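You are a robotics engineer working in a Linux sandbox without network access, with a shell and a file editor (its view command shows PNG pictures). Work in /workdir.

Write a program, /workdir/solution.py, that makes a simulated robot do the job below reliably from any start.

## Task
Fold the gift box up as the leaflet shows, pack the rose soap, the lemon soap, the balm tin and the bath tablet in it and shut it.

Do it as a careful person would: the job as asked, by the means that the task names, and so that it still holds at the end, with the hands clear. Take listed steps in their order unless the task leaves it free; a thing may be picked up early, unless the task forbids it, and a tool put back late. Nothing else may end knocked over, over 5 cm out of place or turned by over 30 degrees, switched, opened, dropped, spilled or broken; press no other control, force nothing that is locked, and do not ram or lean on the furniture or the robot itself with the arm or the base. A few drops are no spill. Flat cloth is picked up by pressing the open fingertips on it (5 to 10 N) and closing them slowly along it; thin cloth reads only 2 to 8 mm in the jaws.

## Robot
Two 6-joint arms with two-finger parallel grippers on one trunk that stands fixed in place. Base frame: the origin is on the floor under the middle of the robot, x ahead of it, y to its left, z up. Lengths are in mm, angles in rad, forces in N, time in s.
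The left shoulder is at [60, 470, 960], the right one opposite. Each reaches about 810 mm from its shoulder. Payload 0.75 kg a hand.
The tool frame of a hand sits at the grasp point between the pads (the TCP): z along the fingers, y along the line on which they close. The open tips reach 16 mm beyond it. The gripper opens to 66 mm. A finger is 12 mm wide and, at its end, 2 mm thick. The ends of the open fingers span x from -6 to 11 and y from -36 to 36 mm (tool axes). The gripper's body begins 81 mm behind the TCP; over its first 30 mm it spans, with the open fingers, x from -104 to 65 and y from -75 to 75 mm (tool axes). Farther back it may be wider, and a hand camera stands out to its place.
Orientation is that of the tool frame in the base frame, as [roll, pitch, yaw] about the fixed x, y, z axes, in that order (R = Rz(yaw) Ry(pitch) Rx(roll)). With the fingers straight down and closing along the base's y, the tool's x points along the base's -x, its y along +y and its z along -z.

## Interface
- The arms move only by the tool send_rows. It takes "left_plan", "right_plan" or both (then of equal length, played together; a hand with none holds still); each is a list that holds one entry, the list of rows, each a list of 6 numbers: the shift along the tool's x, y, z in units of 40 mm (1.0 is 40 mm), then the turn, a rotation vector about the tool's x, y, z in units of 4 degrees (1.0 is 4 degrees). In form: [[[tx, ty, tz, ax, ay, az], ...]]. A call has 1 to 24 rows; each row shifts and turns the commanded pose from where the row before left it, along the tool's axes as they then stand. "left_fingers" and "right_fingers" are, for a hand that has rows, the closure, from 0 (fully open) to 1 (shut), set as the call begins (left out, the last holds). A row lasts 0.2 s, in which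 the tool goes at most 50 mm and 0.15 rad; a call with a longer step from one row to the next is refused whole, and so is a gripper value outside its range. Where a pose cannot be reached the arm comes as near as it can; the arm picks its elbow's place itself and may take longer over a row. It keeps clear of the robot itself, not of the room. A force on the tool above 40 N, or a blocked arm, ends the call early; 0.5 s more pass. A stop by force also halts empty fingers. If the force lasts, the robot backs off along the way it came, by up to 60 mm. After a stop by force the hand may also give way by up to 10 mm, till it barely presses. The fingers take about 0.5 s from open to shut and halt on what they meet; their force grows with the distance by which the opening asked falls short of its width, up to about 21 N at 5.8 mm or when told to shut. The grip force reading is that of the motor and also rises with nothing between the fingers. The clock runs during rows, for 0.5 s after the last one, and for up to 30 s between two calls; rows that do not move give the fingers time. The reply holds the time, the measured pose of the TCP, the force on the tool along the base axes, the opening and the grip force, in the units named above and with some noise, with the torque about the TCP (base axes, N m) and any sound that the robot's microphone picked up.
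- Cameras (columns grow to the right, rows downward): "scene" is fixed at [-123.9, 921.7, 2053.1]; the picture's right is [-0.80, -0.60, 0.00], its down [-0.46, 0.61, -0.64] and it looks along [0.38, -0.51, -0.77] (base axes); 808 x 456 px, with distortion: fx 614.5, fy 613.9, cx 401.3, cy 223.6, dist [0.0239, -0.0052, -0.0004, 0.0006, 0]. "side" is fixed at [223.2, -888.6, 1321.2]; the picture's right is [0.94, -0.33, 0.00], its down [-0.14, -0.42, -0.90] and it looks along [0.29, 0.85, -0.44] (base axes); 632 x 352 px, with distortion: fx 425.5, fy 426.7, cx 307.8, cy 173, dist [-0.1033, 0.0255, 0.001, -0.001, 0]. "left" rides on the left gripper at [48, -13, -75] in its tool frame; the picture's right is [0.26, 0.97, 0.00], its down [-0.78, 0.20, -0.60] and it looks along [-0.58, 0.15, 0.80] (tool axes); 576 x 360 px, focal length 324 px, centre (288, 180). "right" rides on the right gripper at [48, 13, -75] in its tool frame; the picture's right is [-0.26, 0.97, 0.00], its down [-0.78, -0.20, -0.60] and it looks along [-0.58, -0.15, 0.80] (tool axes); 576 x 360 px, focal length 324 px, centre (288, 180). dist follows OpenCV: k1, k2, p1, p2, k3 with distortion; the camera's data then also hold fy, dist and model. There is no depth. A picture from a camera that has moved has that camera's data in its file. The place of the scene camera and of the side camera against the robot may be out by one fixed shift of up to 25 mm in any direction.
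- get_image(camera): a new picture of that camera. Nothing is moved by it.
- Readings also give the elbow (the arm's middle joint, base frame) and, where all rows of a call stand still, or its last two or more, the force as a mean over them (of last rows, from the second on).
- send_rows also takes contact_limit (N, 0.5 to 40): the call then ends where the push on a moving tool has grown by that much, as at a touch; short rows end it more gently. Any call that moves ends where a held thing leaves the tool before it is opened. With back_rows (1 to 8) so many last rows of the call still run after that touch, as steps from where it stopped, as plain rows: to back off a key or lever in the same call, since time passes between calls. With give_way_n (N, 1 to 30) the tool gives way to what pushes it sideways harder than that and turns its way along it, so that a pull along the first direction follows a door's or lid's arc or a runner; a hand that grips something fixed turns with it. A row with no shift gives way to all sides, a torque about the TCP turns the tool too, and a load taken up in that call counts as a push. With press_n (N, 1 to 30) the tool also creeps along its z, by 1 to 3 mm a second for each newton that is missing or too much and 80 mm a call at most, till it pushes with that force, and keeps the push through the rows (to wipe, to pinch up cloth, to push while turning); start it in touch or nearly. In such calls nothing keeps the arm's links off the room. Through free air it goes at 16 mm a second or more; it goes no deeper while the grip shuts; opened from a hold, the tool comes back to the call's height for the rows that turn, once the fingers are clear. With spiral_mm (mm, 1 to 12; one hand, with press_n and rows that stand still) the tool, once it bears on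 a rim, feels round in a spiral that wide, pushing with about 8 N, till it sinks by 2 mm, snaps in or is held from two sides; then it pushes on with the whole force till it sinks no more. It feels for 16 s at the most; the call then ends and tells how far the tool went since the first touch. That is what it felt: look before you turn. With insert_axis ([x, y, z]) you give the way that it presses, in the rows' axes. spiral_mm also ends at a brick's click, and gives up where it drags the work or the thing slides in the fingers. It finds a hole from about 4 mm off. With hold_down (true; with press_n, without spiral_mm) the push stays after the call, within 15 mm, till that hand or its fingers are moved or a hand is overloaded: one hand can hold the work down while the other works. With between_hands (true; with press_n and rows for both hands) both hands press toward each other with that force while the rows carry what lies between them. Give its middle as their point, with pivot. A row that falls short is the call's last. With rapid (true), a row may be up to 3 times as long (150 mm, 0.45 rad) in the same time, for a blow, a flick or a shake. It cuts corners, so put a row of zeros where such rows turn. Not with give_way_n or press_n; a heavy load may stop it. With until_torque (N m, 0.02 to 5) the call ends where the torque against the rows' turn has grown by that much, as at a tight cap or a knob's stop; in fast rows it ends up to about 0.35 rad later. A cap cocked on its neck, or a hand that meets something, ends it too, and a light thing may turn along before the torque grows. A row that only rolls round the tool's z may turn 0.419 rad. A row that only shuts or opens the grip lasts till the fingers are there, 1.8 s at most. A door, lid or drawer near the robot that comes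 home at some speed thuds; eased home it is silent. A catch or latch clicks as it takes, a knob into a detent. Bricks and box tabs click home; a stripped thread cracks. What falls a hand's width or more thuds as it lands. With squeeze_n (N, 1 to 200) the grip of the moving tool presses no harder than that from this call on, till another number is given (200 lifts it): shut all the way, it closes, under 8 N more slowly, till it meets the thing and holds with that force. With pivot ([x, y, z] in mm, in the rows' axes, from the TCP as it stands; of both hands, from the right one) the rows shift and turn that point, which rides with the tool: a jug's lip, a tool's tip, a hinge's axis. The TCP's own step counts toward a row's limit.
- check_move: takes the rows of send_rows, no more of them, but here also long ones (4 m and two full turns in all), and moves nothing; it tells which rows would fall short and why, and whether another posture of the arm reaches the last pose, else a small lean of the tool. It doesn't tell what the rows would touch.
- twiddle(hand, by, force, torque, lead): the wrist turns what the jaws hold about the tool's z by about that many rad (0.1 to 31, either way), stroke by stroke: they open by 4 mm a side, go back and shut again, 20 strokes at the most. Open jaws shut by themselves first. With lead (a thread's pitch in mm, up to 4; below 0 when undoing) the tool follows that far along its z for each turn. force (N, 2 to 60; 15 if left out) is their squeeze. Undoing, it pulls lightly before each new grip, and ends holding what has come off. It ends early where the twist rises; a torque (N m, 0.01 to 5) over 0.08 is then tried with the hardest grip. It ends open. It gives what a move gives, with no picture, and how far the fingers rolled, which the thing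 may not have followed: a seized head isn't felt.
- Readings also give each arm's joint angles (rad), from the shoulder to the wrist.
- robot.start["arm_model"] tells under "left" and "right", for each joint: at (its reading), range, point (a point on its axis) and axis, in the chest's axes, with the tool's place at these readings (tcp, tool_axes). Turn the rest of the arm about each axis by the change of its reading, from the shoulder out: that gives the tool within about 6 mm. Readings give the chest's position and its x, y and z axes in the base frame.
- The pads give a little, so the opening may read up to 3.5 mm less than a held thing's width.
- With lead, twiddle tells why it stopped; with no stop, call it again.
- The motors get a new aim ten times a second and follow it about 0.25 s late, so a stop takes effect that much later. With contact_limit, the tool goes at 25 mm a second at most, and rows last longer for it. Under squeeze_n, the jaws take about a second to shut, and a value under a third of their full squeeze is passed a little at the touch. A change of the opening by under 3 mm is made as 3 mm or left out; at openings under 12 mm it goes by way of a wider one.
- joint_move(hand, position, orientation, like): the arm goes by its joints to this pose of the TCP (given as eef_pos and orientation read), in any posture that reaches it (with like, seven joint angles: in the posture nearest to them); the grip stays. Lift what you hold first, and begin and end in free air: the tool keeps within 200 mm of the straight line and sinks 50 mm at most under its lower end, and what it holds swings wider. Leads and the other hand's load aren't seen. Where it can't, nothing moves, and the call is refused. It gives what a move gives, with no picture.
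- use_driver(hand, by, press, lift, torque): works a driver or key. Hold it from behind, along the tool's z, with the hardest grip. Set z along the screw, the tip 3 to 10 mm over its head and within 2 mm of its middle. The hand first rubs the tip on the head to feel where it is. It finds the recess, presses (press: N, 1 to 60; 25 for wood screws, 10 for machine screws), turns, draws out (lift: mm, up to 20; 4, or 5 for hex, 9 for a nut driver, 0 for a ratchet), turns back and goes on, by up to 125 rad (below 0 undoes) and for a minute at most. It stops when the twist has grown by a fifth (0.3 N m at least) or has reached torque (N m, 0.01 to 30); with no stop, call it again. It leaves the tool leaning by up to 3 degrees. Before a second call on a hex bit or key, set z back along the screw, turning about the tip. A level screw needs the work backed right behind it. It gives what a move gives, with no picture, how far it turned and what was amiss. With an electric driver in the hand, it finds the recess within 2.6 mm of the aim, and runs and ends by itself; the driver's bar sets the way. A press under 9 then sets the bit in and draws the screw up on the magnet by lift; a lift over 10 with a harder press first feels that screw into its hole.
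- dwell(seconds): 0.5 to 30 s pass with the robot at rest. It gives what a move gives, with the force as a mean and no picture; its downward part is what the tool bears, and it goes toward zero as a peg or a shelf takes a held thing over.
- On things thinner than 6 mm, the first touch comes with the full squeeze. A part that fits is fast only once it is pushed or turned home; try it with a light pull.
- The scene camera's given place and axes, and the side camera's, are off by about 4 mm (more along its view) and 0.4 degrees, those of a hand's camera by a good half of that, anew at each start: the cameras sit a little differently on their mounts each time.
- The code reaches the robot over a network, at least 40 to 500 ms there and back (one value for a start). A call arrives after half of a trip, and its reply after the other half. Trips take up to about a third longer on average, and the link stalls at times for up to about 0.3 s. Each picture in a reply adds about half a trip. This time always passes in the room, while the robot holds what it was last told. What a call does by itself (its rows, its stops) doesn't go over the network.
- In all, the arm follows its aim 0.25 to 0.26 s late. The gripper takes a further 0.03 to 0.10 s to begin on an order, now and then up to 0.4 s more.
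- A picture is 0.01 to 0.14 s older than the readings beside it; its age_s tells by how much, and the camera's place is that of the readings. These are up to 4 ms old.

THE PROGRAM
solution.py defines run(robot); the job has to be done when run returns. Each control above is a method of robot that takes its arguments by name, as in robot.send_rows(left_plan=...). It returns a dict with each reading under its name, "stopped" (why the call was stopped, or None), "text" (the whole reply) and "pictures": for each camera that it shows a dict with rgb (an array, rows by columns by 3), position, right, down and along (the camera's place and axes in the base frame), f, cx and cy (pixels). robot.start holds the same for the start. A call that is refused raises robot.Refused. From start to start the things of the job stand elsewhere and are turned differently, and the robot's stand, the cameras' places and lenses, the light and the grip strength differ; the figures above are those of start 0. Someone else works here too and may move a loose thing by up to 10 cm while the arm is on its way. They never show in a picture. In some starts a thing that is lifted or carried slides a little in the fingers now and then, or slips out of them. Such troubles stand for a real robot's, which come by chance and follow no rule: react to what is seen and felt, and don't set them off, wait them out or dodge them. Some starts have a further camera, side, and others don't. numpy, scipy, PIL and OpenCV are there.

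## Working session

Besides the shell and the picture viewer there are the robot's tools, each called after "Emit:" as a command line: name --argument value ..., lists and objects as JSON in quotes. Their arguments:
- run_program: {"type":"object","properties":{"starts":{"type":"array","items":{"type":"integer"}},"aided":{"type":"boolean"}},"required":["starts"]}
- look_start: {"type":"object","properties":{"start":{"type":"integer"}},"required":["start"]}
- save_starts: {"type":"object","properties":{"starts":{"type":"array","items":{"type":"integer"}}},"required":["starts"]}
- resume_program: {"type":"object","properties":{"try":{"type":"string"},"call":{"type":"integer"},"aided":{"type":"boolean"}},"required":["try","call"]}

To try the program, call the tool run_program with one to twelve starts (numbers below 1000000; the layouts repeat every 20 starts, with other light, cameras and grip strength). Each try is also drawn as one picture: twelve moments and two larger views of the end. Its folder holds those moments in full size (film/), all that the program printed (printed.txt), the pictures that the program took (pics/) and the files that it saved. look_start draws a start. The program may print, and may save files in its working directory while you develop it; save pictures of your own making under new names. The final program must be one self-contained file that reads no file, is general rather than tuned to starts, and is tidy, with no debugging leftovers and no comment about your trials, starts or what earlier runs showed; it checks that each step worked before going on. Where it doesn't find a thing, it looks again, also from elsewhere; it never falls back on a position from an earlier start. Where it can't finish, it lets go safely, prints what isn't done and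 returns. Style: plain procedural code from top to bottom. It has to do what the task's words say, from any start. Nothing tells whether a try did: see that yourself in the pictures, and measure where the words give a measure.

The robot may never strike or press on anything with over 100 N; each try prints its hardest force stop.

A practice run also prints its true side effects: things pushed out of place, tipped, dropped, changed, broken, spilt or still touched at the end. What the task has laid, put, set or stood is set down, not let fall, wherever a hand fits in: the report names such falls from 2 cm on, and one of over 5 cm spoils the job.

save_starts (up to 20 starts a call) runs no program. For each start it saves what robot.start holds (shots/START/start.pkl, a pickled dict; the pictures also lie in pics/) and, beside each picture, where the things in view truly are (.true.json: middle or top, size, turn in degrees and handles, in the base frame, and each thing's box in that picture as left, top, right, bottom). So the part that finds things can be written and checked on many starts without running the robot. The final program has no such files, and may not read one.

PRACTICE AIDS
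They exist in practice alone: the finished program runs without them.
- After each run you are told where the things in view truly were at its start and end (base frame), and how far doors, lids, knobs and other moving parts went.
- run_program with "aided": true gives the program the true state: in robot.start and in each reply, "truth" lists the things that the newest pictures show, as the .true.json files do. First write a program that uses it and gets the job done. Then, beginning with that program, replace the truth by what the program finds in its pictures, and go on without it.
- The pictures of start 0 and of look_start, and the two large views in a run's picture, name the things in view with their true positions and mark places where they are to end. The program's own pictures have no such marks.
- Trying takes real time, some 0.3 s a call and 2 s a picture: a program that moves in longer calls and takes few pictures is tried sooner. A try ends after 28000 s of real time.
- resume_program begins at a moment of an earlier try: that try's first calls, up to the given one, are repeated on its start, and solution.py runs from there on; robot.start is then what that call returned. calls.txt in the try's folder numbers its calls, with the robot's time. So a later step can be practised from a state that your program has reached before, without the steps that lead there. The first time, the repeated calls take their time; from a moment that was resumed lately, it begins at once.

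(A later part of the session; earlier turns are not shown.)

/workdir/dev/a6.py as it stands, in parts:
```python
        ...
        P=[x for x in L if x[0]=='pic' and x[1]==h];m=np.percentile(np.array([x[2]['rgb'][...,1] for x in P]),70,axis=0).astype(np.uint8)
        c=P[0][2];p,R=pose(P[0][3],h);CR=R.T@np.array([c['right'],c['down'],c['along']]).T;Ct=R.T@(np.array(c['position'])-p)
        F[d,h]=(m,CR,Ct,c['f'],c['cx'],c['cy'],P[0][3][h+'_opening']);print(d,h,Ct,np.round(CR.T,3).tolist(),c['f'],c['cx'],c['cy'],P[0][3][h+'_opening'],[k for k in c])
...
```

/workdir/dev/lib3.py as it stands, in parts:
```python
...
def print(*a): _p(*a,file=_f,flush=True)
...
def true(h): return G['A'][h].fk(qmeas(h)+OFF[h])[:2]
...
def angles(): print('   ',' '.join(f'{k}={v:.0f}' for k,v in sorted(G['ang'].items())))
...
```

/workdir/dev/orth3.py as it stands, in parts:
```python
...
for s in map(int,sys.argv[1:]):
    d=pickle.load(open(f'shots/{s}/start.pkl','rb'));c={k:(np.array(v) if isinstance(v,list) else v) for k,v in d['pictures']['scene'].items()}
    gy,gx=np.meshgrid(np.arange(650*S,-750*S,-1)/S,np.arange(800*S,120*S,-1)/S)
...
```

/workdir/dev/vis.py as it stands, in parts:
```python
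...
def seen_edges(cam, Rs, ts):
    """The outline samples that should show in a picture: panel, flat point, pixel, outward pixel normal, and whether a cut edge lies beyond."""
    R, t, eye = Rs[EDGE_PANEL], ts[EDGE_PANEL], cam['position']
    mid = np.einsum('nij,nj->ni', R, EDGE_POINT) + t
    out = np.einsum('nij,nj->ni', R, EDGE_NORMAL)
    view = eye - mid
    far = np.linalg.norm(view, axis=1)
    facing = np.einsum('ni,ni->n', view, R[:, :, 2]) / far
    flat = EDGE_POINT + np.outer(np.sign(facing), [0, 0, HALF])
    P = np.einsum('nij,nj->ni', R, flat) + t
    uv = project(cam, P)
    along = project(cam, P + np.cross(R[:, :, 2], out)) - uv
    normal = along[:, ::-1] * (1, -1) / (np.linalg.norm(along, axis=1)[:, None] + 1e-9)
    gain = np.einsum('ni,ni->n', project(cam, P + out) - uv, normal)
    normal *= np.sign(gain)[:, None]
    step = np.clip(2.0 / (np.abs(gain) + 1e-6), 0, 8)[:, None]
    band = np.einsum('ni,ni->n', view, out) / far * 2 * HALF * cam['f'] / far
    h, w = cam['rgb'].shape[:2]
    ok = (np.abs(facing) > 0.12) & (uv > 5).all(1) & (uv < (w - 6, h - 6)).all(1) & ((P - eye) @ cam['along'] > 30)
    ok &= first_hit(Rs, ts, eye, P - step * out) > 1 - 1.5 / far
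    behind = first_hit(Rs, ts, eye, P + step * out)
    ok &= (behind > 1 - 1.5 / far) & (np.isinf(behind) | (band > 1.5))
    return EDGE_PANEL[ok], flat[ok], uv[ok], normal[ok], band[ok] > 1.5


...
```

View /workdir/v/a.png

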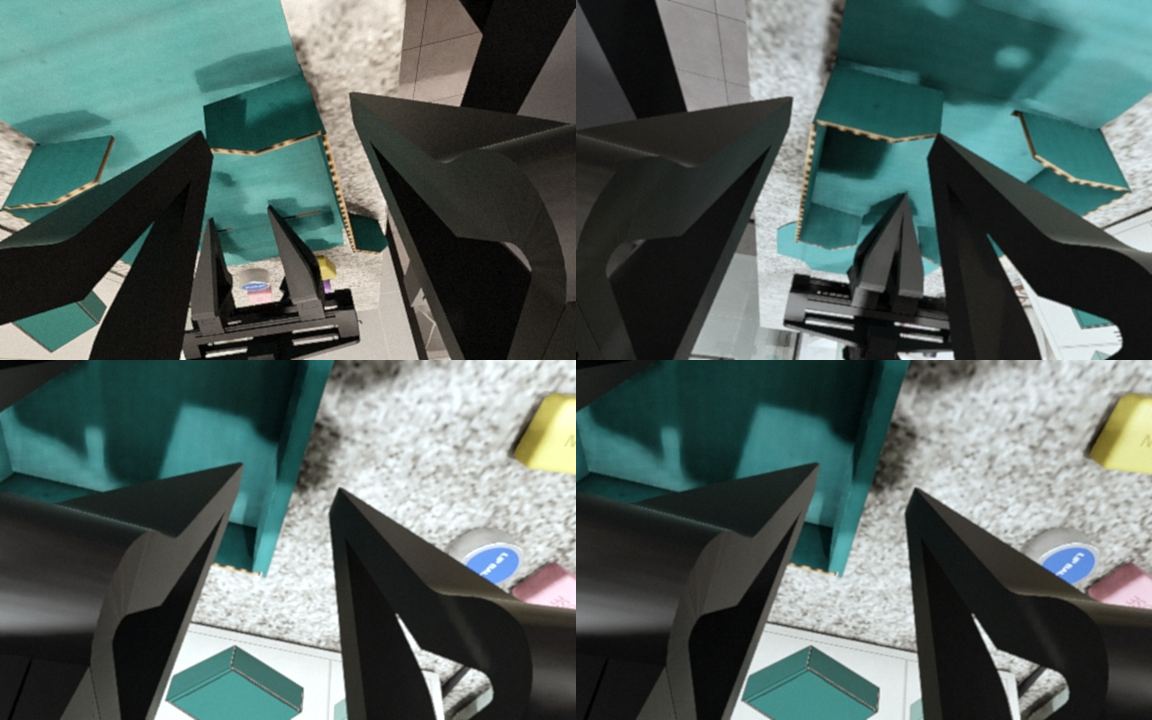

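```bash
cd /workdir; cat > src/1_core.py <<'E'
"""Fold the gift box as its leaflet shows, pack the four toiletries in it and shut it.

One Kalman filter holds the arms' and cameras' errors, the box's place and the angle of every crease.
It is fed by matching a model of the card to pictures. All folding moves are given in the box's frame:
origin on the counter under the middle of the base, y toward the front wall, x away from the robot.
Lengths are in mm, forces in N, crease and tool angles in degrees.
"""
from types import SimpleNamespace

import cv2
import numpy as np
from scipy.spatial.transform import Rotation

HANDS = ('left', 'right')
OTHER = {'left': 'right', 'right': 'left'}
SIDE = {'left': 1, 'right': -1}
X, Y, Z = np.eye(3)
NONE = np.zeros(3)
world = SimpleNamespace()


class Failed(Exception):
    """A step did not work."""


# ---------------------------------------------------------------- geometry

def rot(vector):
    return cv2.Rodrigues(np.array(vector, float))[0]


def rotvec(R):
    return Rotation.from_matrix(R).as_rotvec()


def turn(axis, degrees):
    return rot(np.radians(degrees) * axis)


def aim(heading, tilt, roll=0):
    """Fingers down, swung by tilt toward heading, then rolled about themselves."""
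    return turn(Z, heading) @ turn(Y, 180 - tilt) @ turn(Z, roll)


def unit(degrees):
    return np.array([np.cos(np.radians(degrees)), np.sin(np.radians(degrees))])


# ---------------------------------------------------------------- the arms

JOINT_AXES = np.array([-Z, Y, Y, -Z, Y, -Z])
REAL_JOINTS = [0, 1, 3, 4, 5, 6]
STIFFNESS = np.array([56, 245, 160, 48, 80, 32])              # N m per rad
SAG = np.array([0, 2.8, 2.8, 9, 5, 0]) / 1000                 # rad per N m of weight
FRICTION = np.array([5.1, 2.5, 3.3, 2, 3, 5.5]) / 1000        # rad by which a moving joint trails
LOAD_FRICTION = np.array([0, 1.4, 1.7, 4, 0, 0]) / 1000       # and more per N m of weight
FULL_WIDTH = 66
TIP = 16


def read_pose(reply, hand):
    return np.array(reply[hand + '_eef_pos'], float), Rotation.from_euler('xyz', reply[hand + '_orientation']).as_matrix()


def picture_axes(picture):
    return np.array([picture['right'], picture['down'], picture['along']], float).T


def new_arm(start, hand):
    model = start['arm_model'][hand]
    points = np.array([model['point'][i] for i in REAL_JOINTS] + [model['tcp']])
    points[0] = points[1]
    R, links, limits = np.eye(3), [], []
    for axis, i, link in zip(JOINT_AXES, REAL_JOINTS, np.diff(points, axis=0)):
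        sense = np.sign(R @ axis @ model['axis'][i])
        R = R @ rot(axis * sense * model['at'][i])
        links.append(R.T @ link)
        limits.append(sorted(sense * np.array(model['range'][i])))
    p, R = read_pose(start, hand)
    picture = start['pictures'][hand]
    arm = SimpleNamespace(shoulder=points[0] + start['chest position'], links=np.array(links), limits=np.array(limits),
                          camera_place=R.T @ (picture['position'] - p), camera_axes=R.T @ picture_axes(picture),
                          sent=(p, R), wanted=(p, R), force=NONE, drift=np.zeros(6), width=FULL_WIDTH)
    arm.q = inverse(arm, p, R)[0]
    return arm


def forward(arm, q):
    """The tool's place and axes, and each joint's place and axis."""
    R, p, points, axes = np.eye(3), arm.shoulder, [], []
    for angle, axis, link in zip(q, JOINT_AXES, arm.links):
        points.append(p)
        axes.append(R @ axis)
        R = R @ rot(axis * angle)
        p = p + R @ link
    return p, R, np.array(points), np.array(axes)


def inverse(arm, p, R):
    """Joint angles for a tool pose, and how much room they leave (below zero: out of reach)."""
    upper, fore = np.linalg.norm(arm.links[1]), arm.links[2, 2] + arm.links[3, 2]
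    wrist = p - R[:, 2] * (arm.links[4, 2] + arm.links[5, 2]) - arm.shoulder
    span = np.linalg.norm(wrist)
    bend = np.arccos(np.clip((span ** 2 - upper ** 2 - fore ** 2) / (2 * upper * fore), -1, 1))
    lean = np.arccos(wrist[2] / span) - np.arctan2(fore * np.sin(bend), upper + fore * np.cos(bend))
    crank = np.arctan2(arm.links[1, 0], arm.links[1, 2])
    waist = -np.arctan2(wrist[1], wrist[0])
    M = rot(-Y * (lean + bend)) @ rot(Z * waist) @ R
    q = np.array([waist, lean - crank, bend + crank,
                  -np.arctan2(M[1, 2], M[0, 2]), np.arccos(np.clip(M[2, 2], -1, 1)), -np.arctan2(M[2, 1], -M[2, 0])])
    return q, min((q - arm.limits[:, 0]).min(), (arm.limits[:, 1] - q).min(), q[4] - 0.15, (upper + fore - span - 4) / 150)


def true_pose(hand, q, state=None):
    """Where the tool really is when the motors stand at q."""
    state = world.state if state is None else state
    error = state[PART[hand]]
    p, R = forward(world.arms[hand], q + error[:6] + state[PART['sway']])[:2]
    return p + error[6:9], R


def motor_angles(hand, p, R):
    error = world.state[PART[hand]]
    q, room = inverse(world.arms[hand], p - error[6:9], R)
    return q - error[:6], room


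def command(arm, q, drift, lever, force):
    """The pose to ask for so that the soft joints come to rest at q and push with force at the tool point lever."""
    p, R, points, axes = forward(arm, q)
    centres = [(points[1] + points[2]) / 2, (points[2] + points[4]) / 2, p + R @ (-15, 0, -90)]
    weight = np.zeros(6)
    for centre, newtons, last in zip(centres, (8.8, 7.8, 8.3), (2, 3, 6)):
        weight[:last] += np.sum(np.cross(centre - points, -newtons * Z) * axes, 1)[:last] / 1000
    push = np.sum(np.cross(p + R @ lever - points, force) * axes, 1) / 1000
    return forward(arm, q - SAG * weight + drift * (FRICTION + LOAD_FRICTION * np.abs(weight)) + push / STIFFNESS)[:2]


def tip_lever(finger, width):
    """The end of finger -1 or +1, or the middle between both ends (0), in the tool's frame."""
    return np.array([0, finger * width / 2, TIP])


def plan(hand, stops, finger, width, step):
    """Commands that lead a fingertip straight through the stops (place, orientation, force)."""
    arm = world.arms[hand]
    q, drift, opening, force, commands = arm.q, arm.drift, arm.width, arm.force, []
    p, R = true_pose(hand, q)
    p = p + R @ tip_lever(finger, opening)
    for p_end, R_end, force_end in stops:
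        q_start, (q_end, room) = q, motor_angles(hand, p_end - R_end @ tip_lever(finger, width), R_end)
        if room < -0.02:
            raise Failed(f'the {hand} hand cannot reach {np.round(p_end)}')
        count = 1 + int(max(np.linalg.norm(p_end - p) / step, np.abs(q_end - q).max() / 0.1, np.linalg.norm(force_end - force) / 6))
        for share in np.linspace(0, 1, count + 1)[1:]:
            opening += np.clip(width - opening, -22, 22)
            lever, blend = tip_lever(finger, opening), q_start + share * (q_end - q_start)
            R = true_pose(hand, blend)[1]
            straight, room = motor_angles(hand, p + share * (p_end - p) - R @ lever, R)
            q_next = straight if room > -0.02 else blend
            drift, q = np.clip(drift + (q_next - q) / 0.002, -1, 1), q_next
            commands.append(command(arm, q, drift, lever, force + share * (force_end - force)))
        p, force = p_end, force_end
    return commands, dict(q=q, drift=drift, force=force, width=width, wanted=commands[-1])


def rows_for(arm, commands):
    rows, (p, R) = [], arm.sent
    for p_next, R_next in commands:
        swing = rotvec(R.T @ R_next)
        count = 1 + int(max(np.linalg.norm(p_next - p) / 48, np.linalg.norm(swing) / 0.145))
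        for i in range(count):
            shift = (R @ rot(swing * i / count)).T @ (p_next - p) / count
            rows.append([*(shift / 40).tolist(), *(np.degrees(swing) / count / 4).tolist()])
        p, R = p_next, R_next
    arm.sent = p, R
    return rows


def play(commands, rest=0, **options):
    """Sends each hand's commands. Tells whether they ran to their end."""
    rows = {hand: rows_for(world.arms[hand], commands[hand]) for hand in commands}
    count = max(map(len, rows.values())) + rest
    for first in range(0, count, 24):
        plans = {hand + '_plan': [(rows[hand] + [[0] * 6] * count)[first:min(first + 24, count)]] for hand in rows}
        reply = world.reply = world.robot.send_rows(**plans, **options)
        world.clicks += reply['text'].count('click')
        if reply['stopped'] or 'out of reach' in reply['text']:
            for hand in HANDS if reply['stopped'] else rows:
                world.arms[hand].sent = read_pose(reply, hand)
            return False
    return True


def move(hand, stops, finger=0, width=None, step=25, rest=0, brace=None, **options):
    """Leads a fingertip through the stops; the other hand meanwhile goes to the stop brace."""
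    width = world.arms[hand].width if width is None else width
    if width != world.arms[hand].width:
        options[hand + '_fingers'] = float(np.clip(1 - width / FULL_WIDTH, 0, 1))
    plans = {hand: plan(hand, stops, finger, width, step)}
    if brace:
        plans[OTHER[hand]] = plan(OTHER[hand], [brace], 0, world.arms[OTHER[hand]].width, step)
    for h in plans:
        vars(world.arms[h]).update(plans[h][1])
    done = play({h: plans[h][0] for h in plans}, rest, **options)
    if not done and 'held thing' in str(world.reply['stopped']):
        options.pop('squeeze_n', None)
        done = play({h: [world.arms[h].wanted] for h in HANDS}, rest, **options)
    if not done:
        for arm, h in zip(world.arms.values(), HANDS):
            arm.q, arm.force = inverse(arm, *read_pose(world.reply, h))[0], NONE
        raise Failed(f"the {hand} hand was stopped ({world.reply['stopped'] or 'out of reach'})")


def grip(hand, width, rest=3, **options):
    """Sets the opening with the arm at rest and returns what it reads."""
    world.arms[hand].width = width
    play({hand: []}, rest, **{hand + '_fingers': float(np.clip(1 - width / FULL_WIDTH, 0, 1))}, **options)
    return world.reply[hand + '_opening']


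def box_frame():
    x, y, z, yaw = world.state[PART['box']]
    return turn(Z, yaw), np.array([x, y, z])


def at(place, R, force=NONE):
    """A stop given in the box's frame."""
    axes, origin = box_frame()
    return origin + axes @ place, axes @ R, axes @ force


def in_box(p):
    axes, origin = box_frame()
    return axes.T @ (p - origin)


def here(hand, shift=NONE, force=NONE):
    """The stop where the hand was last sent, with a shift and a force along the box's axes."""
    p, R = true_pose(hand, world.arms[hand].q)
    return p + TIP * R[:, 2] + box_frame()[0] @ shift, R, box_frame()[0] @ force


def felt_tip(hand, finger=0):
    """Where a fingertip has got to, in the box's frame."""
    p, R = true_pose(hand, inverse(world.arms[hand], *read_pose(world.reply, hand))[0])
    return in_box(p + R @ tip_lever(finger, world.reply[hand + '_opening']))


def reachable(hand, stop, room=0.03):
    return motor_angles(hand, stop[0] - TIP * stop[1][:, 2], stop[1])[1] > room


E
cat > src/2_vision.py <<'E'
# ---------------------------------------------------------------- the card

HALF_CARD = 1.5


def mirrored(points):
    return points + [(-x, y) for x, y in reversed(points)]


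def blank_panels():
    """Each panel of the flat blank: its parent, a point and the axis of its crease, and its outline."""
    panels = {
        'base': (None, None, None, mirrored([(76.5, -81.5), (76.5, 81.5)])),
        'front': ('base', (0, 81.5), (1, 0), mirrored([(76.5, 81.5), (76.5, 124.6)])),
        'top': ('front', (0, 124.6), (1, 0), mirrored([(73.5, 124.6), (73.5, 131.2)])),
        'inner': ('top', (0, 131.2), (1, 0),
                  mirrored([(73.5, 131.2), (70.5, 171.5), (60, 171.5), (58, 174.3), (27, 174.3), (25, 171.5)])),
        'back': ('base', (0, -81.5), (-1, 0), mirrored([(76.5, -124.7), (76.5, -81.5)])),
        'lid': ('back', (0, -124.7), (-1, 0), mirrored([(72, -278), (72, -124.7)])),
        'flap': ('lid', (0, -278), (-1, 0), mirrored([(55, -312), (66, -278)])),
    }
    for name, s in (('far', 1), ('near', -1)):
        for part, parent, point, axis, outline in (
                ('', 'base', (s * 76.5, 0), (0, -s), [(76.5, -78.3), (119.5, -78.3), (119.5, 78.3), (76.5, 78.3)]),
                (' front ear', name, (0, 78.3), (1, 0), [(79.5, 78.3), (118, 78.3), (118, 115), (106.5, 133.5), (79.5, 133.5)]),
                (' back ear', name, (0, -78.3), (-1, 0), [(79.5, -129), (106.5, -129), (118, -110), (118, -78.3), (79.5, -78.3)]),
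                (' wing', 'lid', (s * 72, 0), (0, -s),
                 [(72, -271), (106.5, -258), (106.5, -170), (99, -154), (90.5, -141), (82, -134), (72, -131)])):
            panels[name + part] = (parent, point, axis, [(s * x, y) for x, y in outline][::s])
    return panels


PANELS = blank_panels()
CREASES = list(PANELS)[1:]
OUTLINES = [np.array(panel[3], float) for panel in PANELS.values()]
SLOTS = [np.array([(s * 24, 72.5), (s * 24, 77.5), (s * 61, 77.5), (s * 61, 72.5)][::s]) for s in (1, -1)]


def panel_map():
    labels = np.full((2200, 1200), -1, np.int16)
    for label, outline in [*enumerate(OUTLINES), *((-1, slot) for slot in SLOTS)]:
        cv2.fillPoly(labels, [np.round((outline + (150, 340)) * 64).astype(np.int32)], label, shift=4)
    return labels


PANEL_MAP = panel_map()


def panel_at(x, y):
    return PANEL_MAP[np.clip(np.round((y + 340) * 4), 0, 2199).astype(int), np.clip(np.round((x + 150) * 4), 0, 1199).astype(int)]


def outline_samples():
    """Points along every panel's rim: panel, place, outward normal, and whether the rim is cut or creased there."""
    rows = []
    for label, outline in [*enumerate(OUTLINES), *((0, slot) for slot in SLOTS)]:
        for a, b in zip(outline, np.roll(outline, -1, 0)):
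            length = np.linalg.norm(b - a)
            normal = np.array([b[1] - a[1], a[0] - b[0]]) / length
            for along in np.arange(2.5, length - 1.5, 3):
                p = a + (b - a) * along / length
                rows.append([label, *p, 0, *normal, 0, panel_at(*(p + normal)) < 0])
    rows = np.array(rows)
    return rows[:, 0].astype(int), rows[:, 1:4], rows[:, 4:7], rows[:, 7] > 0


RIM_PANEL, RIM_POINT, RIM_NORMAL, RIM_CUT = outline_samples()


def panel_frames(state):
    """The rotations and shifts that take each panel from the flat blank to its place."""
    x, y, z, yaw = state[PART['box']]
    frames = {'base': (turn(Z, yaw), np.array([x, y, z + HALF_CARD]))}
    for name, angle in zip(CREASES, state[PART['creases']]):
        parent, point, axis, _ = PANELS[name]
        (R, t), bend, point = frames[parent], turn(np.array([*axis, 0]), angle), np.array([*point, 0])
        frames[name] = (R @ bend, t + R @ (point - bend @ point))
    return np.array([f[0] for f in frames.values()]), np.array([f[1] for f in frames.values()])


def first_hit(Rs, ts, eye, points):
    """Where the rays from eye through the points first meet card, as a share of the way (inf if nowhere)."""
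    nearest = np.full(len(points), np.inf)
    for label, (R, t) in enumerate(zip(Rs, ts)):
        start, way = (eye - t) @ R, (points - eye) @ R
        share = (np.sign(start[2]) * HALF_CARD - start[2]) / np.where(np.abs(way[:, 2]) < 1e-9, 1e-9, way[:, 2])
        hit = (share > 0) & (panel_at(start[0] + share * way[:, 0], start[1] + share * way[:, 1]) == label)
        nearest = np.where(hit, np.minimum(nearest, share), nearest)
    return nearest


# ---------------------------------------------------------------- the filter

# An arm's part: six joint offsets, the shoulder's shift, the camera's shift and turn on its mount.
# 'sway' is what the joints are off by in one picture only.
PART = dict(left=slice(0, 15), right=slice(15, 30), scene=slice(30, 36), sway=slice(36, 42), box=slice(42, 46), creases=slice(46, 60))
ARM_SPREAD = [0.012, 0.008, 0.006, 0.04, 0.03, 0.04] + [4] * 3 + [3] * 3 + [0.003] * 3
SPREAD = np.array(ARM_SPREAD * 2 + [15] * 3 + [0.008] * 3 + [0.001] * 6 + [50, 50, 15, 10] + [0.5] * 14)
COUNTER_HEIGHT = 840
# Fingertip outlines in the left hand's pictures (px from the front corner), and that corner in the tool's frame.
FINGER_OUTLINE = {-1: np.array([(-31, 3), (0, 0), (-2, 32), (-13, 52)]), 1: np.array([(32, 17.5), (0, 0), (-13.5, 25.5), (-9, 48.5)])}
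FINGER_CORNER = np.array([5.4, 35.9, 24.2])


def index(crease):
    return PART['creases'].start + CREASES.index(crease)


def angle(crease):
    return world.state[index(crease)]


def expect(angles, spread=8):
    """Notes that creases should now stand at about these angles."""
    for crease, degrees in angles.items():
        i = index(crease)
        world.state[i], world.cov[i], world.cov[:, i] = degrees, 0, 0
        world.cov[i, i] = spread ** 2


def unsettle(shift=3, yaw=2, creases=2):
    """Notes that the box has been touched."""
    noise = np.zeros(len(SPREAD))
    noise[PART['box']] = shift, shift, 0.2, yaw
    noise[PART['creases']] = np.where(world.state[PART['creases']] > 8, creases, creases / 2)
    world.cov += np.diag(noise ** 2)


def take_picture(name):
    picture = world.robot.get_image(camera=name)['pictures'][name]
    rgb = cv2.GaussianBlur(np.asarray(picture['rgb'], np.float32), (0, 0), 0.7)
    red, green, blue = cv2.split(rgb)
    shot = SimpleNamespace(name=name, rgb=rgb, light=green, place=np.array(picture['position'], float), axes=picture_axes(picture),
                           teal=(green + blue) / 2 - red - 1.5 * np.maximum(np.abs(green - blue) - 0.15 * green, 0),
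                           focal=np.array([picture['f'], picture.get('fy', picture['f'])]), dist=picture.get('dist', [0] * 5),
                           centre=np.array([picture['cx'], picture['cy']]) - 0.5, size=np.array(green.shape[::-1]))
    shot.card = np.where((shot.teal > 0.2 * (green + 8)) & (green > 25), 1, np.where(rgb.min(2) > 90, -1, 0)).astype(np.float32)
    if name in HANDS:
        arm = world.arms[name]
        R = shot.axes @ arm.camera_axes.T
        shot.q = inverse(arm, shot.place - R @ arm.camera_place, R)[0]
    return shot


def camera_pose(shot, state):
    error = state[PART[shot.name]]
    if shot.name == 'scene':
        return shot.place + error[:3], rot(error[3:]) @ shot.axes
    arm, (p, R) = world.arms[shot.name], true_pose(shot.name, shot.q, state)
    return p + R @ (arm.camera_place + error[9:12]), R @ rot(error[12:]) @ arm.camera_axes


def project(shot, camera, points):
    local = (points - camera[0]) @ camera[1]
    x, y = np.moveaxis(local[..., :2] / np.maximum(local[..., 2:], 5), -1, 0)
    k1, k2, p1, p2, k3 = shot.dist
    r = np.minimum(x * x + y * y, 1.5)
    scale = 1 + k1 * r + k2 * r ** 2 + k3 * r ** 3
    return np.stack([x * scale + 2 * p1 * x * y + p2 * (r + 2 * x * x),
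                     y * scale + 2 * p2 * x * y + p1 * (r + 2 * y * y)], -1) * shot.focal + shot.centre


def sample(image, pixels):
    """The image at these pixels, zero outside it."""
    return cv2.remap(image, pixels.astype(np.float32), None, cv2.INTER_LINEAR)


def visible_rim(shot, state):
    """The rim points that should show: panel, place on the blank, pixel, outward normal there, and whether the cut shows."""
    (Rs, ts), camera = panel_frames(state), camera_pose(shot, state)
    R, t, eye = Rs[RIM_PANEL], ts[RIM_PANEL], camera[0]
    out = np.einsum('nij,nj->ni', R, RIM_NORMAL)
    view = eye - np.einsum('nij,nj->ni', R, RIM_POINT) - t
    distance = np.linalg.norm(view, axis=1)
    facing = np.sum(view * R[:, :, 2], 1) / distance
    flat = RIM_POINT + np.outer(np.sign(facing), HALF_CARD * Z)
    points = np.einsum('nij,nj->ni', R, flat) + t
    pixels = project(shot, camera, points)
    along = project(shot, camera, points + np.cross(R[:, :, 2], out)) - pixels
    normal = along[:, ::-1] * (1, -1) / (np.linalg.norm(along, axis=1)[:, None] + 1e-9)
    gain = np.sum((project(shot, camera, points + out) - pixels) * normal, 1)
    beside = np.clip(2 / (np.abs(gain) + 1e-6), 0.8, 8)[:, None] * out
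    cut = RIM_CUT & (np.sum(view * out, 1) * 2 * HALF_CARD * shot.focal[0] / distance ** 2 > 1.5)
    behind = first_hit(Rs, ts, eye, points + beside)
    shown = (np.abs(facing) > 0.12) & (pixels > 5).all(1) & (pixels < shot.size - 6).all(1) & ((points - eye) @ camera[1][:, 2] > 30)
    shown &= (np.minimum(first_hit(Rs, ts, eye, points - beside), behind) > 1 - 1.5 / distance) & (np.isinf(behind) | cut)
    return RIM_PANEL[shown], flat[shown], pixels[shown], (normal * np.sign(gain)[:, None])[shown], cut[shown]


def match_rim(shot, pixels, normal, cut, reach):
    """How far along each normal the teal ends, and whether it does."""
    offsets = np.arange(-reach - 4, reach + 4.01, 0.5)
    path = pixels[:, None] + offsets[:, None] * normal[:, None]
    teal, light, offsets = sample(shot.teal, path), sample(shot.light, path), offsets[8:-8]

    def off(profile, half_pixels):
        return profile[:, 8 + half_pixels:8 + half_pixels + len(offsets)]

    inside, level = (off(teal, -6) + off(teal, -3)) / 2, (off(light, -6) + off(light, -3)) / 2 + 8
    good = (inside > 0.2 * level) & (off(teal, 3) < 0.55 * inside) & (level > 28)
    good &= np.where(cut[:, None], off(light, 3) > 0.2 * level, off(light, 6) > 0.5 * level)
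    score = np.where(good, np.clip((off(teal, -2) - off(teal, 2)) / level, 0, None), 0)
    best = np.argmax(score * (1 - 0.5 * (offsets / (reach + 1)) ** 2), 1)
    near = np.clip(best[:, None] + np.arange(-2, 3), 0, len(offsets) - 1)
    weight = np.take_along_axis(score, near, 1) ** 2 + 1e-9
    return np.sum(weight * offsets[near], 1) / weight.sum(1), score.max(1) > 0.07


def jacobian(function, state, parts):
    value = function(state)
    J = np.zeros((len(value), len(state)))
    for i in np.concatenate([np.arange(len(state))[PART[part]] for part in parts]):
        nudged = state.copy()
        nudged[i] += 1e-3 * SPREAD[i]
        J[:, i] = (function(nudged) - value) / (1e-3 * SPREAD[i])
    return value, J


def silhouette(shot, state, camera=None):
    (Rs, ts), camera = panel_frames(state), camera_pose(shot, state)
    mask = np.zeros(shot.light.shape, np.uint8)
    for outline, R, t in zip(OUTLINES, Rs, ts):
        cv2.fillPoly(mask, [np.round(project(shot, camera, outline @ R[:, :2].T + t)).astype(np.int32)], 1)
    return mask


def fit(shot, prior, cov, reach, state=None):
    """Pulls the model onto the card's edges in a picture, from reach pixels away."""
    state, prior_weight = (prior if state is None else state).copy(), np.linalg.inv(cov)
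    result = SimpleNamespace(hits=0, share=0, score=-np.inf)
    for reach in [*np.geomspace(reach, 3, 2 + int(2.2 * np.log(reach / 3))).round(), 3]:
        panel, flat, pixels, normal, cut = visible_rim(shot, state)
        if len(panel) < 10:
            return result
        offset, found = match_rim(shot, pixels, normal, cut, reach)
        goal = pixels + offset[:, None] * normal

        def misses(state):
            Rs, ts = panel_frames(state)
            points = np.einsum('nij,nj->ni', Rs[panel], flat) + ts[panel]
            return np.sum((project(shot, camera_pose(shot, state), points) - goal) * normal, 1)

        miss, J = jacobian(misses, state, (shot.name, 'sway', 'box', 'creases'))
        scale, change = max(0.8, reach / 5), np.zeros(len(state))
        for _ in range(5):
            weight = found / (scale ** 2 + (miss + J @ change) ** 2) / 6
            information = J.T @ (weight[:, None] * J) + prior_weight
            change = -np.linalg.solve(information, J.T @ (weight * miss) + prior_weight @ (state - prior))
        state += change
    hit = found & (np.abs(miss + J @ change) < 1.5)
    drawn = silhouette(shot, state)
    wrong = np.sum(cv2.erode(drawn, np.ones((7, 7))) * (shot.card < 0)) + np.sum((1 - cv2.dilate(drawn, np.ones((7, 7)))) * (shot.card > 0))
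    return SimpleNamespace(state=state, cov=np.linalg.inv(information), hits=hit.sum(), wrong=wrong,
                           share=hit.sum() / np.sum(sample(shot.rgb.max(2), pixels[None] - 3 * normal)[0] > 30).clip(1),
                           panel_hits=np.bincount(panel[hit], minlength=len(PANELS)), score=hit.sum() - wrong / 60)


def counter_grid(middle, reach, cell):
    """Points on the counter's plane round a place: rows along x, columns along y."""
    steps = np.arange(-reach, reach + 1, cell)
    return middle + np.stack(np.meshgrid(steps, steps, [0], indexing='ij'), -1)[:, :, 0]


def search(shot, state, reach, yaws):
    """The box's place at which its shadow on the counter best covers the teal in a picture."""
    camera, cell = camera_pose(shot, state), 4
    middle = state[PART['box']][:3]
    seen = sample(shot.card, project(shot, camera, counter_grid(middle, reach + 400, cell)))
    best = (-np.inf, state)
    for yaw in yaws:
        turned = state.copy()
        turned[PART['box']] += 0, 0, 0, yaw
        mask = np.zeros((201, 201), np.float32)
        for outline, R, t in zip(OUTLINES, *panel_frames(turned)):
            rays = outline @ R[:, :2].T + t - camera[0]
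            shadow = camera[0] + rays * ((middle[2] - camera[0][2]) / np.minimum(rays[:, 2:], -20))
            cv2.fillPoly(mask, [np.round((shadow - middle)[:, 1::-1] / cell + 100).astype(np.int32)], 1)
        _, score, _, (column, row) = cv2.minMaxLoc(cv2.matchTemplate(seen, mask, cv2.TM_CCORR))
        turned[PART['box']] += row * cell - reach, column * cell - reach, 0, 0
        best = max(best, (score, turned), key=lambda entry: entry[0])
    return best[1]


def forget_sway(hand):
    """Makes room for one picture's own error, which is larger in a hand that presses."""
    sway = PART['sway']
    world.state[sway], world.cov[sway], world.cov[:, sway] = 0, 0, 0
    pressing = hand in HANDS and np.linalg.norm(world.arms[hand].force) > 3
    world.cov[sway, sway] = np.diag((SPREAD[sway] * (5 if pressing else 1)) ** 2)


def trusted(result):
    return result.hits > 30 and result.share > 0.45


def look(name, guesses=({},), reach=16):
    """Takes a picture and learns from it, trying each guess at the creases. Returns None if the card is not made out."""
    shot = take_picture(name)
    forget_sway(name)
    priors = []
    for guess in guesses:
        priors.append(world.state.copy())
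        priors[-1][[index(crease) for crease in guess]] = list(guess.values())
    result = max((fit(shot, prior, world.cov, reach) for prior in priors), key=lambda result: result.score)
    if not trusted(result) or result.wrong > 1500:
        cov = world.cov.copy()
        cov[PART['box'], PART['box']] += np.diag([50, 50, 0, 15]) ** 2
        again = max((fit(shot, prior, cov, 25, search(shot, prior, 140, range(-40, 41, 4))) for prior in priors),
                    key=lambda result: result.score)
        result = again if again.score > result.score + 15 else result
    if not trusted(result):
        return None
    world.state, world.cov, shot.panel_hits = result.state, result.cov, result.panel_hits
    shot.camera = camera_pose(shot, world.state)
    forget_sway(name)
    return shot


def calibrate_mount(hand, shots):
    """Learns how the camera sits on the hand from where the open fingertips show."""
    arm = world.arms[hand]
    light = np.minimum(np.max([shot.light for shot in shots], 0), 130)
    shifts = np.mgrid[-26:26:0.5, -26:26:0.5].reshape(2, -1).T

    def corners(state):
        error = state[PART[hand]]
        camera = arm.camera_place + error[9:12], rot(error[12:]) @ arm.camera_axes
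        return project(shots[0], camera, FINGER_CORNER * [(1, -1, 1), (1, 1, 1)]).ravel()

    expected, J = jacobian(corners, world.state, [hand])
    offsets = []
    for finger, corner in zip((-1, 1), expected.reshape(2, 2)):
        outline, score = corner + FINGER_OUTLINE[finger * SIDE[hand]] * (SIDE[hand], 1), 0
        for a, b in zip(outline, outline[1:]):
            normal = finger * np.array([a[1] - b[1], b[0] - a[0]]) / np.linalg.norm(b - a)
            path = shifts[:, None] + a + np.linspace(0.1, 0.9, 10)[:, None] * (b - a)
            score = score + np.sum(sample(light, path + 1.2 * normal) - sample(light, path - 1.2 * normal), 1)
        offsets.extend(shifts[np.argmax(score)])
    spread = J @ world.cov @ J.T + 0.8 ** 2 * np.eye(4)
    if offsets @ np.linalg.solve(spread, offsets) < 30:
        gain = world.cov @ J.T @ np.linalg.inv(spread)
        world.state, world.cov = world.state + gain @ offsets, world.cov - gain @ J @ world.cov


E
cat > dev/off.py <<'E'
"""offline harness: loads src into one namespace"""
import glob,pickle,json,numpy as np,time
np.set_printoptions(precision=1,suppress=True,linewidth=220)
exec(compile(''.join(open(f).read() for f in sorted(glob.glob('/workdir/src/*.py'))),'src','exec'))
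class Pics:
    def get_image(s,camera): return {'pictures':{camera:s.pic}}
def setup(st):
    world.robot=Pics();world.reply=st;world.clicks=0;world.arms={h:new_arm(st,h) for h in HANDS};world.state=np.zeros(60);world.cov=np.diag(SPREAD**2);world.state[PART['box']]=400,0,COUNTER_HEIGHT,0
def start(s): return pickle.load(open(f'/workdir/shots/{s}/start.pkl','rb'))
def truth(s): return {x['name']:x for f in glob.glob(f'/workdir/shots/{s}/pics/*.true.json') for x in json.load(open(f))['things']}
def draw(shot,state,sc=1):
    im=np.ascontiguousarray(cv2.resize(shot.rgb[...,::-1].clip(0,255).astype(np.uint8),None,fx=sc,fy=sc))
    pa,fl,px,nr,cut=visible_rim(shot,state)
    if len(px):
        o,f=match_rim(shot,px,nr,cut,3)
        for u,g in zip(px,f&(np.abs(o)<1.5)): cv2.circle(im,tuple(int(v) for v in np.round((u+.5)*sc-.5)),1,(0,255,255) if g else (0,0,255),-1)
    return im
E
cat > /tmp/t.py <<'E'
import sys;sys.path.insert(0,'/workdir/dev');from off import *
for s in range(20):
    st=start(s);setup(st);b=truth(s)['gift box'];world.robot.pic=st['pictures']['scene'];t=time.time()
    shot=take_picture('scene');x=search(shot,world.state,400,range(-45,46,3));r=fit(shot,x,world.cov,8);T=np.array([*b['centre'][:2],838,(b['yaw'])%360-180])
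    print(s,x[42:46]-T,r.state[42:46]-T,r.hits,'%.2f'%r.share,r.wrong,'%.1f'%(time.time()-t))
E
python3 /tmp/t.py
```

```text
0 [ 4. 40.  2. -1.] [14.1 26.1 -5.   0.4] 390 0.83 1402 0.3
1 [-9. 12.  2.  1.] [-4.6  8.  -3.6 -0.3] 419 0.79 3960 0.4
2 [16. -6.  2.  0.] [20.1 -9.9  4.7 -0.6] 474 0.97 91 0.3
3 [-14.  13.   2.  -1.] [-15.1  10.7  -0.2  -0.3] 511 0.96 1850 0.3
4 [1. 6. 2. 1.] [-2.  12.4 -3.7 -0.9] 440 0.90 500 0.3
5 [-6.  8.  2.  0.] [-2.7  9.8 -0.5 -0.4] 476 0.97 2424 0.3
6 [-10.  -3.   2.  -1.] [-16.    0.2  -1.7   0.2] 476 0.97 238 0.3
7 [6. 0. 2. 0.] [ 8.6 -9.1 -4.1 -0.2] 462 0.89 3302 0.3
8 [10. 22.  2.  0.] [10.2 18.2 -0.4 -0.2] 290 0.58 5686 0.6
9 [-16.  14.   2.  -1.] [-19.5   9.8  -0.4  -0.4] 478 0.92 1476 0.6
10 [-16.  -5.   2.   1.] [-15.1  -3.1   0.9  -0.2] 453 0.94 2693 0.3
11 [13. -1.  2.  1.] [11.   2.7  0.4  0.2] 443 0.83 778 0.4
12 [ 4. 13.  2.  0.] [-0.  13.5 -0.8 -0.5] 508 0.94 1395 0.3
13 [12. 13.  2. -1.] [13.2  6.2  1.   0.2] 386 0.81 2626 0.5
14 [-10. -24.   2.   0.] [ -7.7 -21.    0.9  -0.3] 473 0.97 3147 0.3
15 [ 5. 24.  2.  1.] [ 2.9 18.  -3.4  0.1] 505 0.99 1728 0.3
16 [9. 4. 2. 0.] [13.9  3.1  1.9  0. ] 285 0.56 4316 0.4
17 [-3. -2.  2. -1.] [ 7.4 -8.1  0.8 -0.3] 407 0.80 2042 0.5
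18 [ -1. -15.   2.  -1.] [ -1.6 -13.3  -0.9   0. ] 507 0.96 269 0.3
19 [ 10. -26.   2.  -2.] [ 16.5 -19.9  -3.6   0.1] 395 0.81 2573 0.3
```

```bash
cd /workdir; cat > /tmp/t.py <<'E'
import sys;sys.path.insert(0,'/workdir/dev');from off import *
for s in (0,4,5):
    st=start(s);setup(st);b=truth(s)['gift box'];world.robot.pic=st['pictures']['scene'];T=np.array([*b['centre'][:2],838,(b['yaw'])%360-180])
    shot=take_picture('scene');r=fit(shot,search(shot,world.state,400,range(-45,46,3)),world.cov,8);world.state,world.cov=r.state,r.cov
    L=pickle.load(open(f'runs/075_start{s}/log.pkl','rb'))
    for h in HANDS:
        shots=[]
        for k,x in enumerate([x for x in L if x[0]=='pic' and x[1]==h]):
            world.robot.pic=x[2];t=time.time();x0=world.state.copy()
            sh=look(h,reach=60 if k==0 else 25 if k<3 else 8)
            if sh is None: print('none');continue
            shots.append(sh);r=fit(sh,world.state,world.cov,3)
            d=(true_pose(h,sh.q)[0]-world.state[42:45])-(true_pose(h,sh.q,x0)[0]-x0[42:45])
            if k<7: print(s,h,k,'innov',d,r.hits,'%.2f'%r.share,r.wrong,world.state[42:46]-T,'%.1f'%(time.time()-t))
            if k==2: m=world.state[PART[h]][9:12].copy();calibrate_mount(h,shots);print('   mount',m,world.state[PART[h]][9:12])
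        print(world.state[PART[h]]*np.r_[[1e3]*6,[1]*6,[1e3]*3],world.state[46:])
E
python3 /tmp/t.py
```

```text
0 left 0 innov [14.2 35.1 -1.7] 386 0.93 5898 [ 0.5  1.8 -5.5  0.3] 0.6
0 left 1 innov [-0.   0.1 -1. ] 493 0.91 3266 [-0.7  0.8 -4.3  0.4] 0.7
0 left 2 innov [ 0.6 -3.3  1.3] 199 0.82 375 [-4.1  1.7 -5.   0.5] 0.3
   mount [ 3.4 -0.7  0.7] [ 4.  -2.3 -4.4]
0 left 3 innov [ 0.1  0.3 -0.2] 479 0.87 9351 [-6.4  2.6  1.3  0.6] 0.9
0 left 4 innov [0.1 0.2 0.1] 426 0.86 3278 [-6.2  2.4  1.1  0.6] 0.5
0 left 5 innov [ 0.   0.  -0.1] 430 0.83 7754 [-6.2  2.4  1.1  0.6] 0.6
0 left 6 innov [-0.1  0.  -0.2] 324 0.84 7201 [-6.3  2.2  1.1  0.6] 0.5
[  7.3   0.7  -0.5 -19.   34.1  -4.4   1.3   1.5  -0.5   4.3  -2.   -4.8   2.    1.6  -0.6] [-0.5 -0.1 -0.1  0.2 -0.1  0.1 -1.1 -0.3  0.1 -0.1 -0.1 -0.2 -0.1 -0. ]
0 right 0 innov [-6.6  0.8 -5. ] 131 0.81 1 [-6.2 -2.1  0.8  0.4] 0.3
0 right 1 innov [0.3 1.5 1. ] 261 0.77 4632 [-6.5 -3.4  0.2  0.4] 0.6
0 right 2 innov [-0.7 -0.3 -2.1] 364 0.87 8183 [-6.7 -2.6  0.3  0.4] 0.5
   mount [-0.6 -1.6 -1.6] [ 0.2 -0.9  0.5]
0 right 3 innov [ 0.3 -0.1  0.3] 238 0.78 5456 [-8.1 -2.2 -1.   0.3] 0.5
0 right 4 innov [ 0.6 -0.6 -0.3] 231 0.92 7584 [-7.8 -1.7 -0.5  0.3] 0.5
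0 right 5 innov [0.1 0.3 0.4] 354 0.89 2310 [-8.2 -1.8 -0.7  0.3] 0.5
0 right 6 innov [-0.1 -0.3 -0.1] 218 0.80 5080 [-8.4 -1.7 -0.9  0.3] 0.5
[-28.5   5.9   1.9  82.9  28.8  37.6  -1.4   1.7   0.6  -0.1  -1.2   0.5  -0.2  -0.    3. ] [-0.3  0.   0.  -0.2  0.2  0.2 -1.1  0.1 -0.2 -0.2 -0.   0.1 -0.3 -0. ]
4 left 0 innov [ 7.6 14.6 -4.1] 430 0.78 2806 [-10.5   2.9  -2.6  -0.7] 0.7
4 left 1 innov [-1.8  2.6 -1.3] 300 0.84 5425 [-10.3   0.7   1.1  -0.6] 0.6
4 left 2 innov [ 0.2  0.1 -0.6] 189 0.65 6046 [-10.1   0.6   1.8  -0.6] 1.1
   mount [-3.7  0.3 -1.4] [-5.7 -0.3  1. ]
4 left 3 innov [-0.1  0.1  0.1] 280 0.79 6254 [-9.8 -0.3  1.  -0.6] 0.5
4 left 4 innov [0.2 0.1 0.1] 352 0.83 2626 [-10.2  -0.4   0.9  -0.5] 0.5
4 left 5 innov [ 0.   0.1 -0.1] 421 0.77 1860 [-10.2  -0.4   1.   -0.5] 0.6
4 left 6 innov [-0.2 -0.2 -0.2] 197 0.65 7154 [-10.5  -0.4   1.1  -0.5] 0.7
[  7.8  -6.3   1.6  -4.4  32.7 -37.4   0.4   0.7  -0.8  -5.3  -0.2   0.8   3.6  -0.2  -3.5] [-0.3 -0.1 -0.1 -0.   0.1  0.2 -0.9 -0.2  0.1 -0.1 -1.  -0.3  0.1  0. ]
4 right 0 innov [-7.5  1.4  2.7] 238 0.87 0 [-5.9  1.6  1.5 -0.3] 0.3
4 right 1 innov [-2.7 -0.3 -0.2] 218 0.74 71 [-3.8  2.1  1.2 -0.2] 0.3
4 right 2 innov [-0.8 -0.  -0.9] 338 0.80 3668 [-2.7  2.1  1.7 -0.1] 0.7
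   mount [-0.1  1.2 -1.2] [0.4 2.3 1.1]
4 right 3 innov [ 1.5 -1.5  0.4] 362 0.86 5154 [-3.2  2.5  0.3 -0.1] 0.5
4 right 4 innov [-0.2  0.1  0. ] 146 0.93 285 [-3.1  2.4  0.2 -0.1] 0.2
4 right 5 innov [-0.1  0.1 -0. ] 168 0.74 353 [-3.   2.4  0.2 -0.1] 0.5
4 right 6 innov [-0.1  0.  -0. ] 210 0.73 222 [-3.   2.4  0.2 -0.1] 0.2
[ -2.   -2.1   2.7 -16.9 -14.2  51.3  -4.   -1.3   1.8  -0.1   1.9   1.4   1.7   1.8  -0.1] [-0.3 -0.1 -0.1  0.   0.1  0.1 -0.8 -0.2  0.2  0.  -0.9 -0.3  0.2 -0.2]
5 left 0 innov [ 0.4 15.7  3.1] 485 0.89 6678 [-10.4  -8.9  -1.8  -0.2] 0.9
5 left 1 innov [ 0.5 -0.7  1.3] 330 0.81 6815 [-9.3 -6.6 -1.8 -0.3] 0.8
5 left 2 innov [-0.  -1.1 -0. ] 235 0.64 7423 [-9.1 -5.9 -1.6 -0.3] 0.6
   mount [ 2.9  0.3 -0.1] [ 2.1  0.1 -0.4]
5 left 3 innov [-0.1  0.   0.1] 284 0.78 8386 [-9.3 -6.5  0.  -0.3] 0.6
5 left 4 innov [-0.1  0.1 -0.1] 394 0.73 3500 [-9.2 -6.5  0.5 -0.3] 0.5
5 left 5 innov [ 0.1 -0.4 -0.1] 495 0.86 2883 [-9.  -6.4 -0.2 -0.4] 0.5
5 left 6 innov [ 0.1 -0.1  0. ] 317 0.72 5740 [-9.1 -6.1  0.1 -0.3] 0.5
[ -4.1  -5.4  -2.5  47.1  20.7 -34.2   0.5   1.1  -0.3   2.4  -0.   -0.9   2.1  -1.3   0.2] [-0.1 -0.   0.  -0.1  0.1  0.1 -0.7 -0.1  0.2  0.1 -0.9 -0.2  0.  -0.1]
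5 right 0 innov [-5.1 -2.4  2. ] 291 0.94 0 [-5.3 -4.2  0.7 -0.2] 0.4
5 right 1 innov [-3.5 -1.9 -0.6] 326 0.85 5692 [-3.2 -2.9  1.1 -0.1] 0.5
5 right 2 innov [-0.  -0.1 -0.1] 243 0.89 423 [-3.8 -2.7  1.1 -0.1] 0.3
   mount [ 0.2  2.4 -0. ] [0.6 3.5 1.7]
5 right 3 innov [-0.7  0.1  0.3] 268 0.81 6091 [-3.4 -2.4  0.  -0.1] 0.4
5 right 4 innov [-0.1  0.6  0.1] 281 0.90 5777 [-3.7 -2.6 -0.2 -0.1] 0.5
5 right 5 innov [-0.1  0.2 -0.6] 235 0.67 375 [-3.7 -2.2 -0.6 -0.1] 0.2
5 right 6 innov [-0.1  0.1 -0.1] 346 0.79 3156 [-3.7 -2.3 -0.3 -0.1] 0.9
[-14.7   1.7   2.4  34.6  -8.9  -6.9  -4.2  -2.1   1.7   0.2   3.4   2.1   2.3   0.8   1.6] [-0.   0.2  0.2 -0.1  0.2  0.1 -0.6 -0.   0.2  0.2 -0.6  0.1 -0.  -0.2]
```

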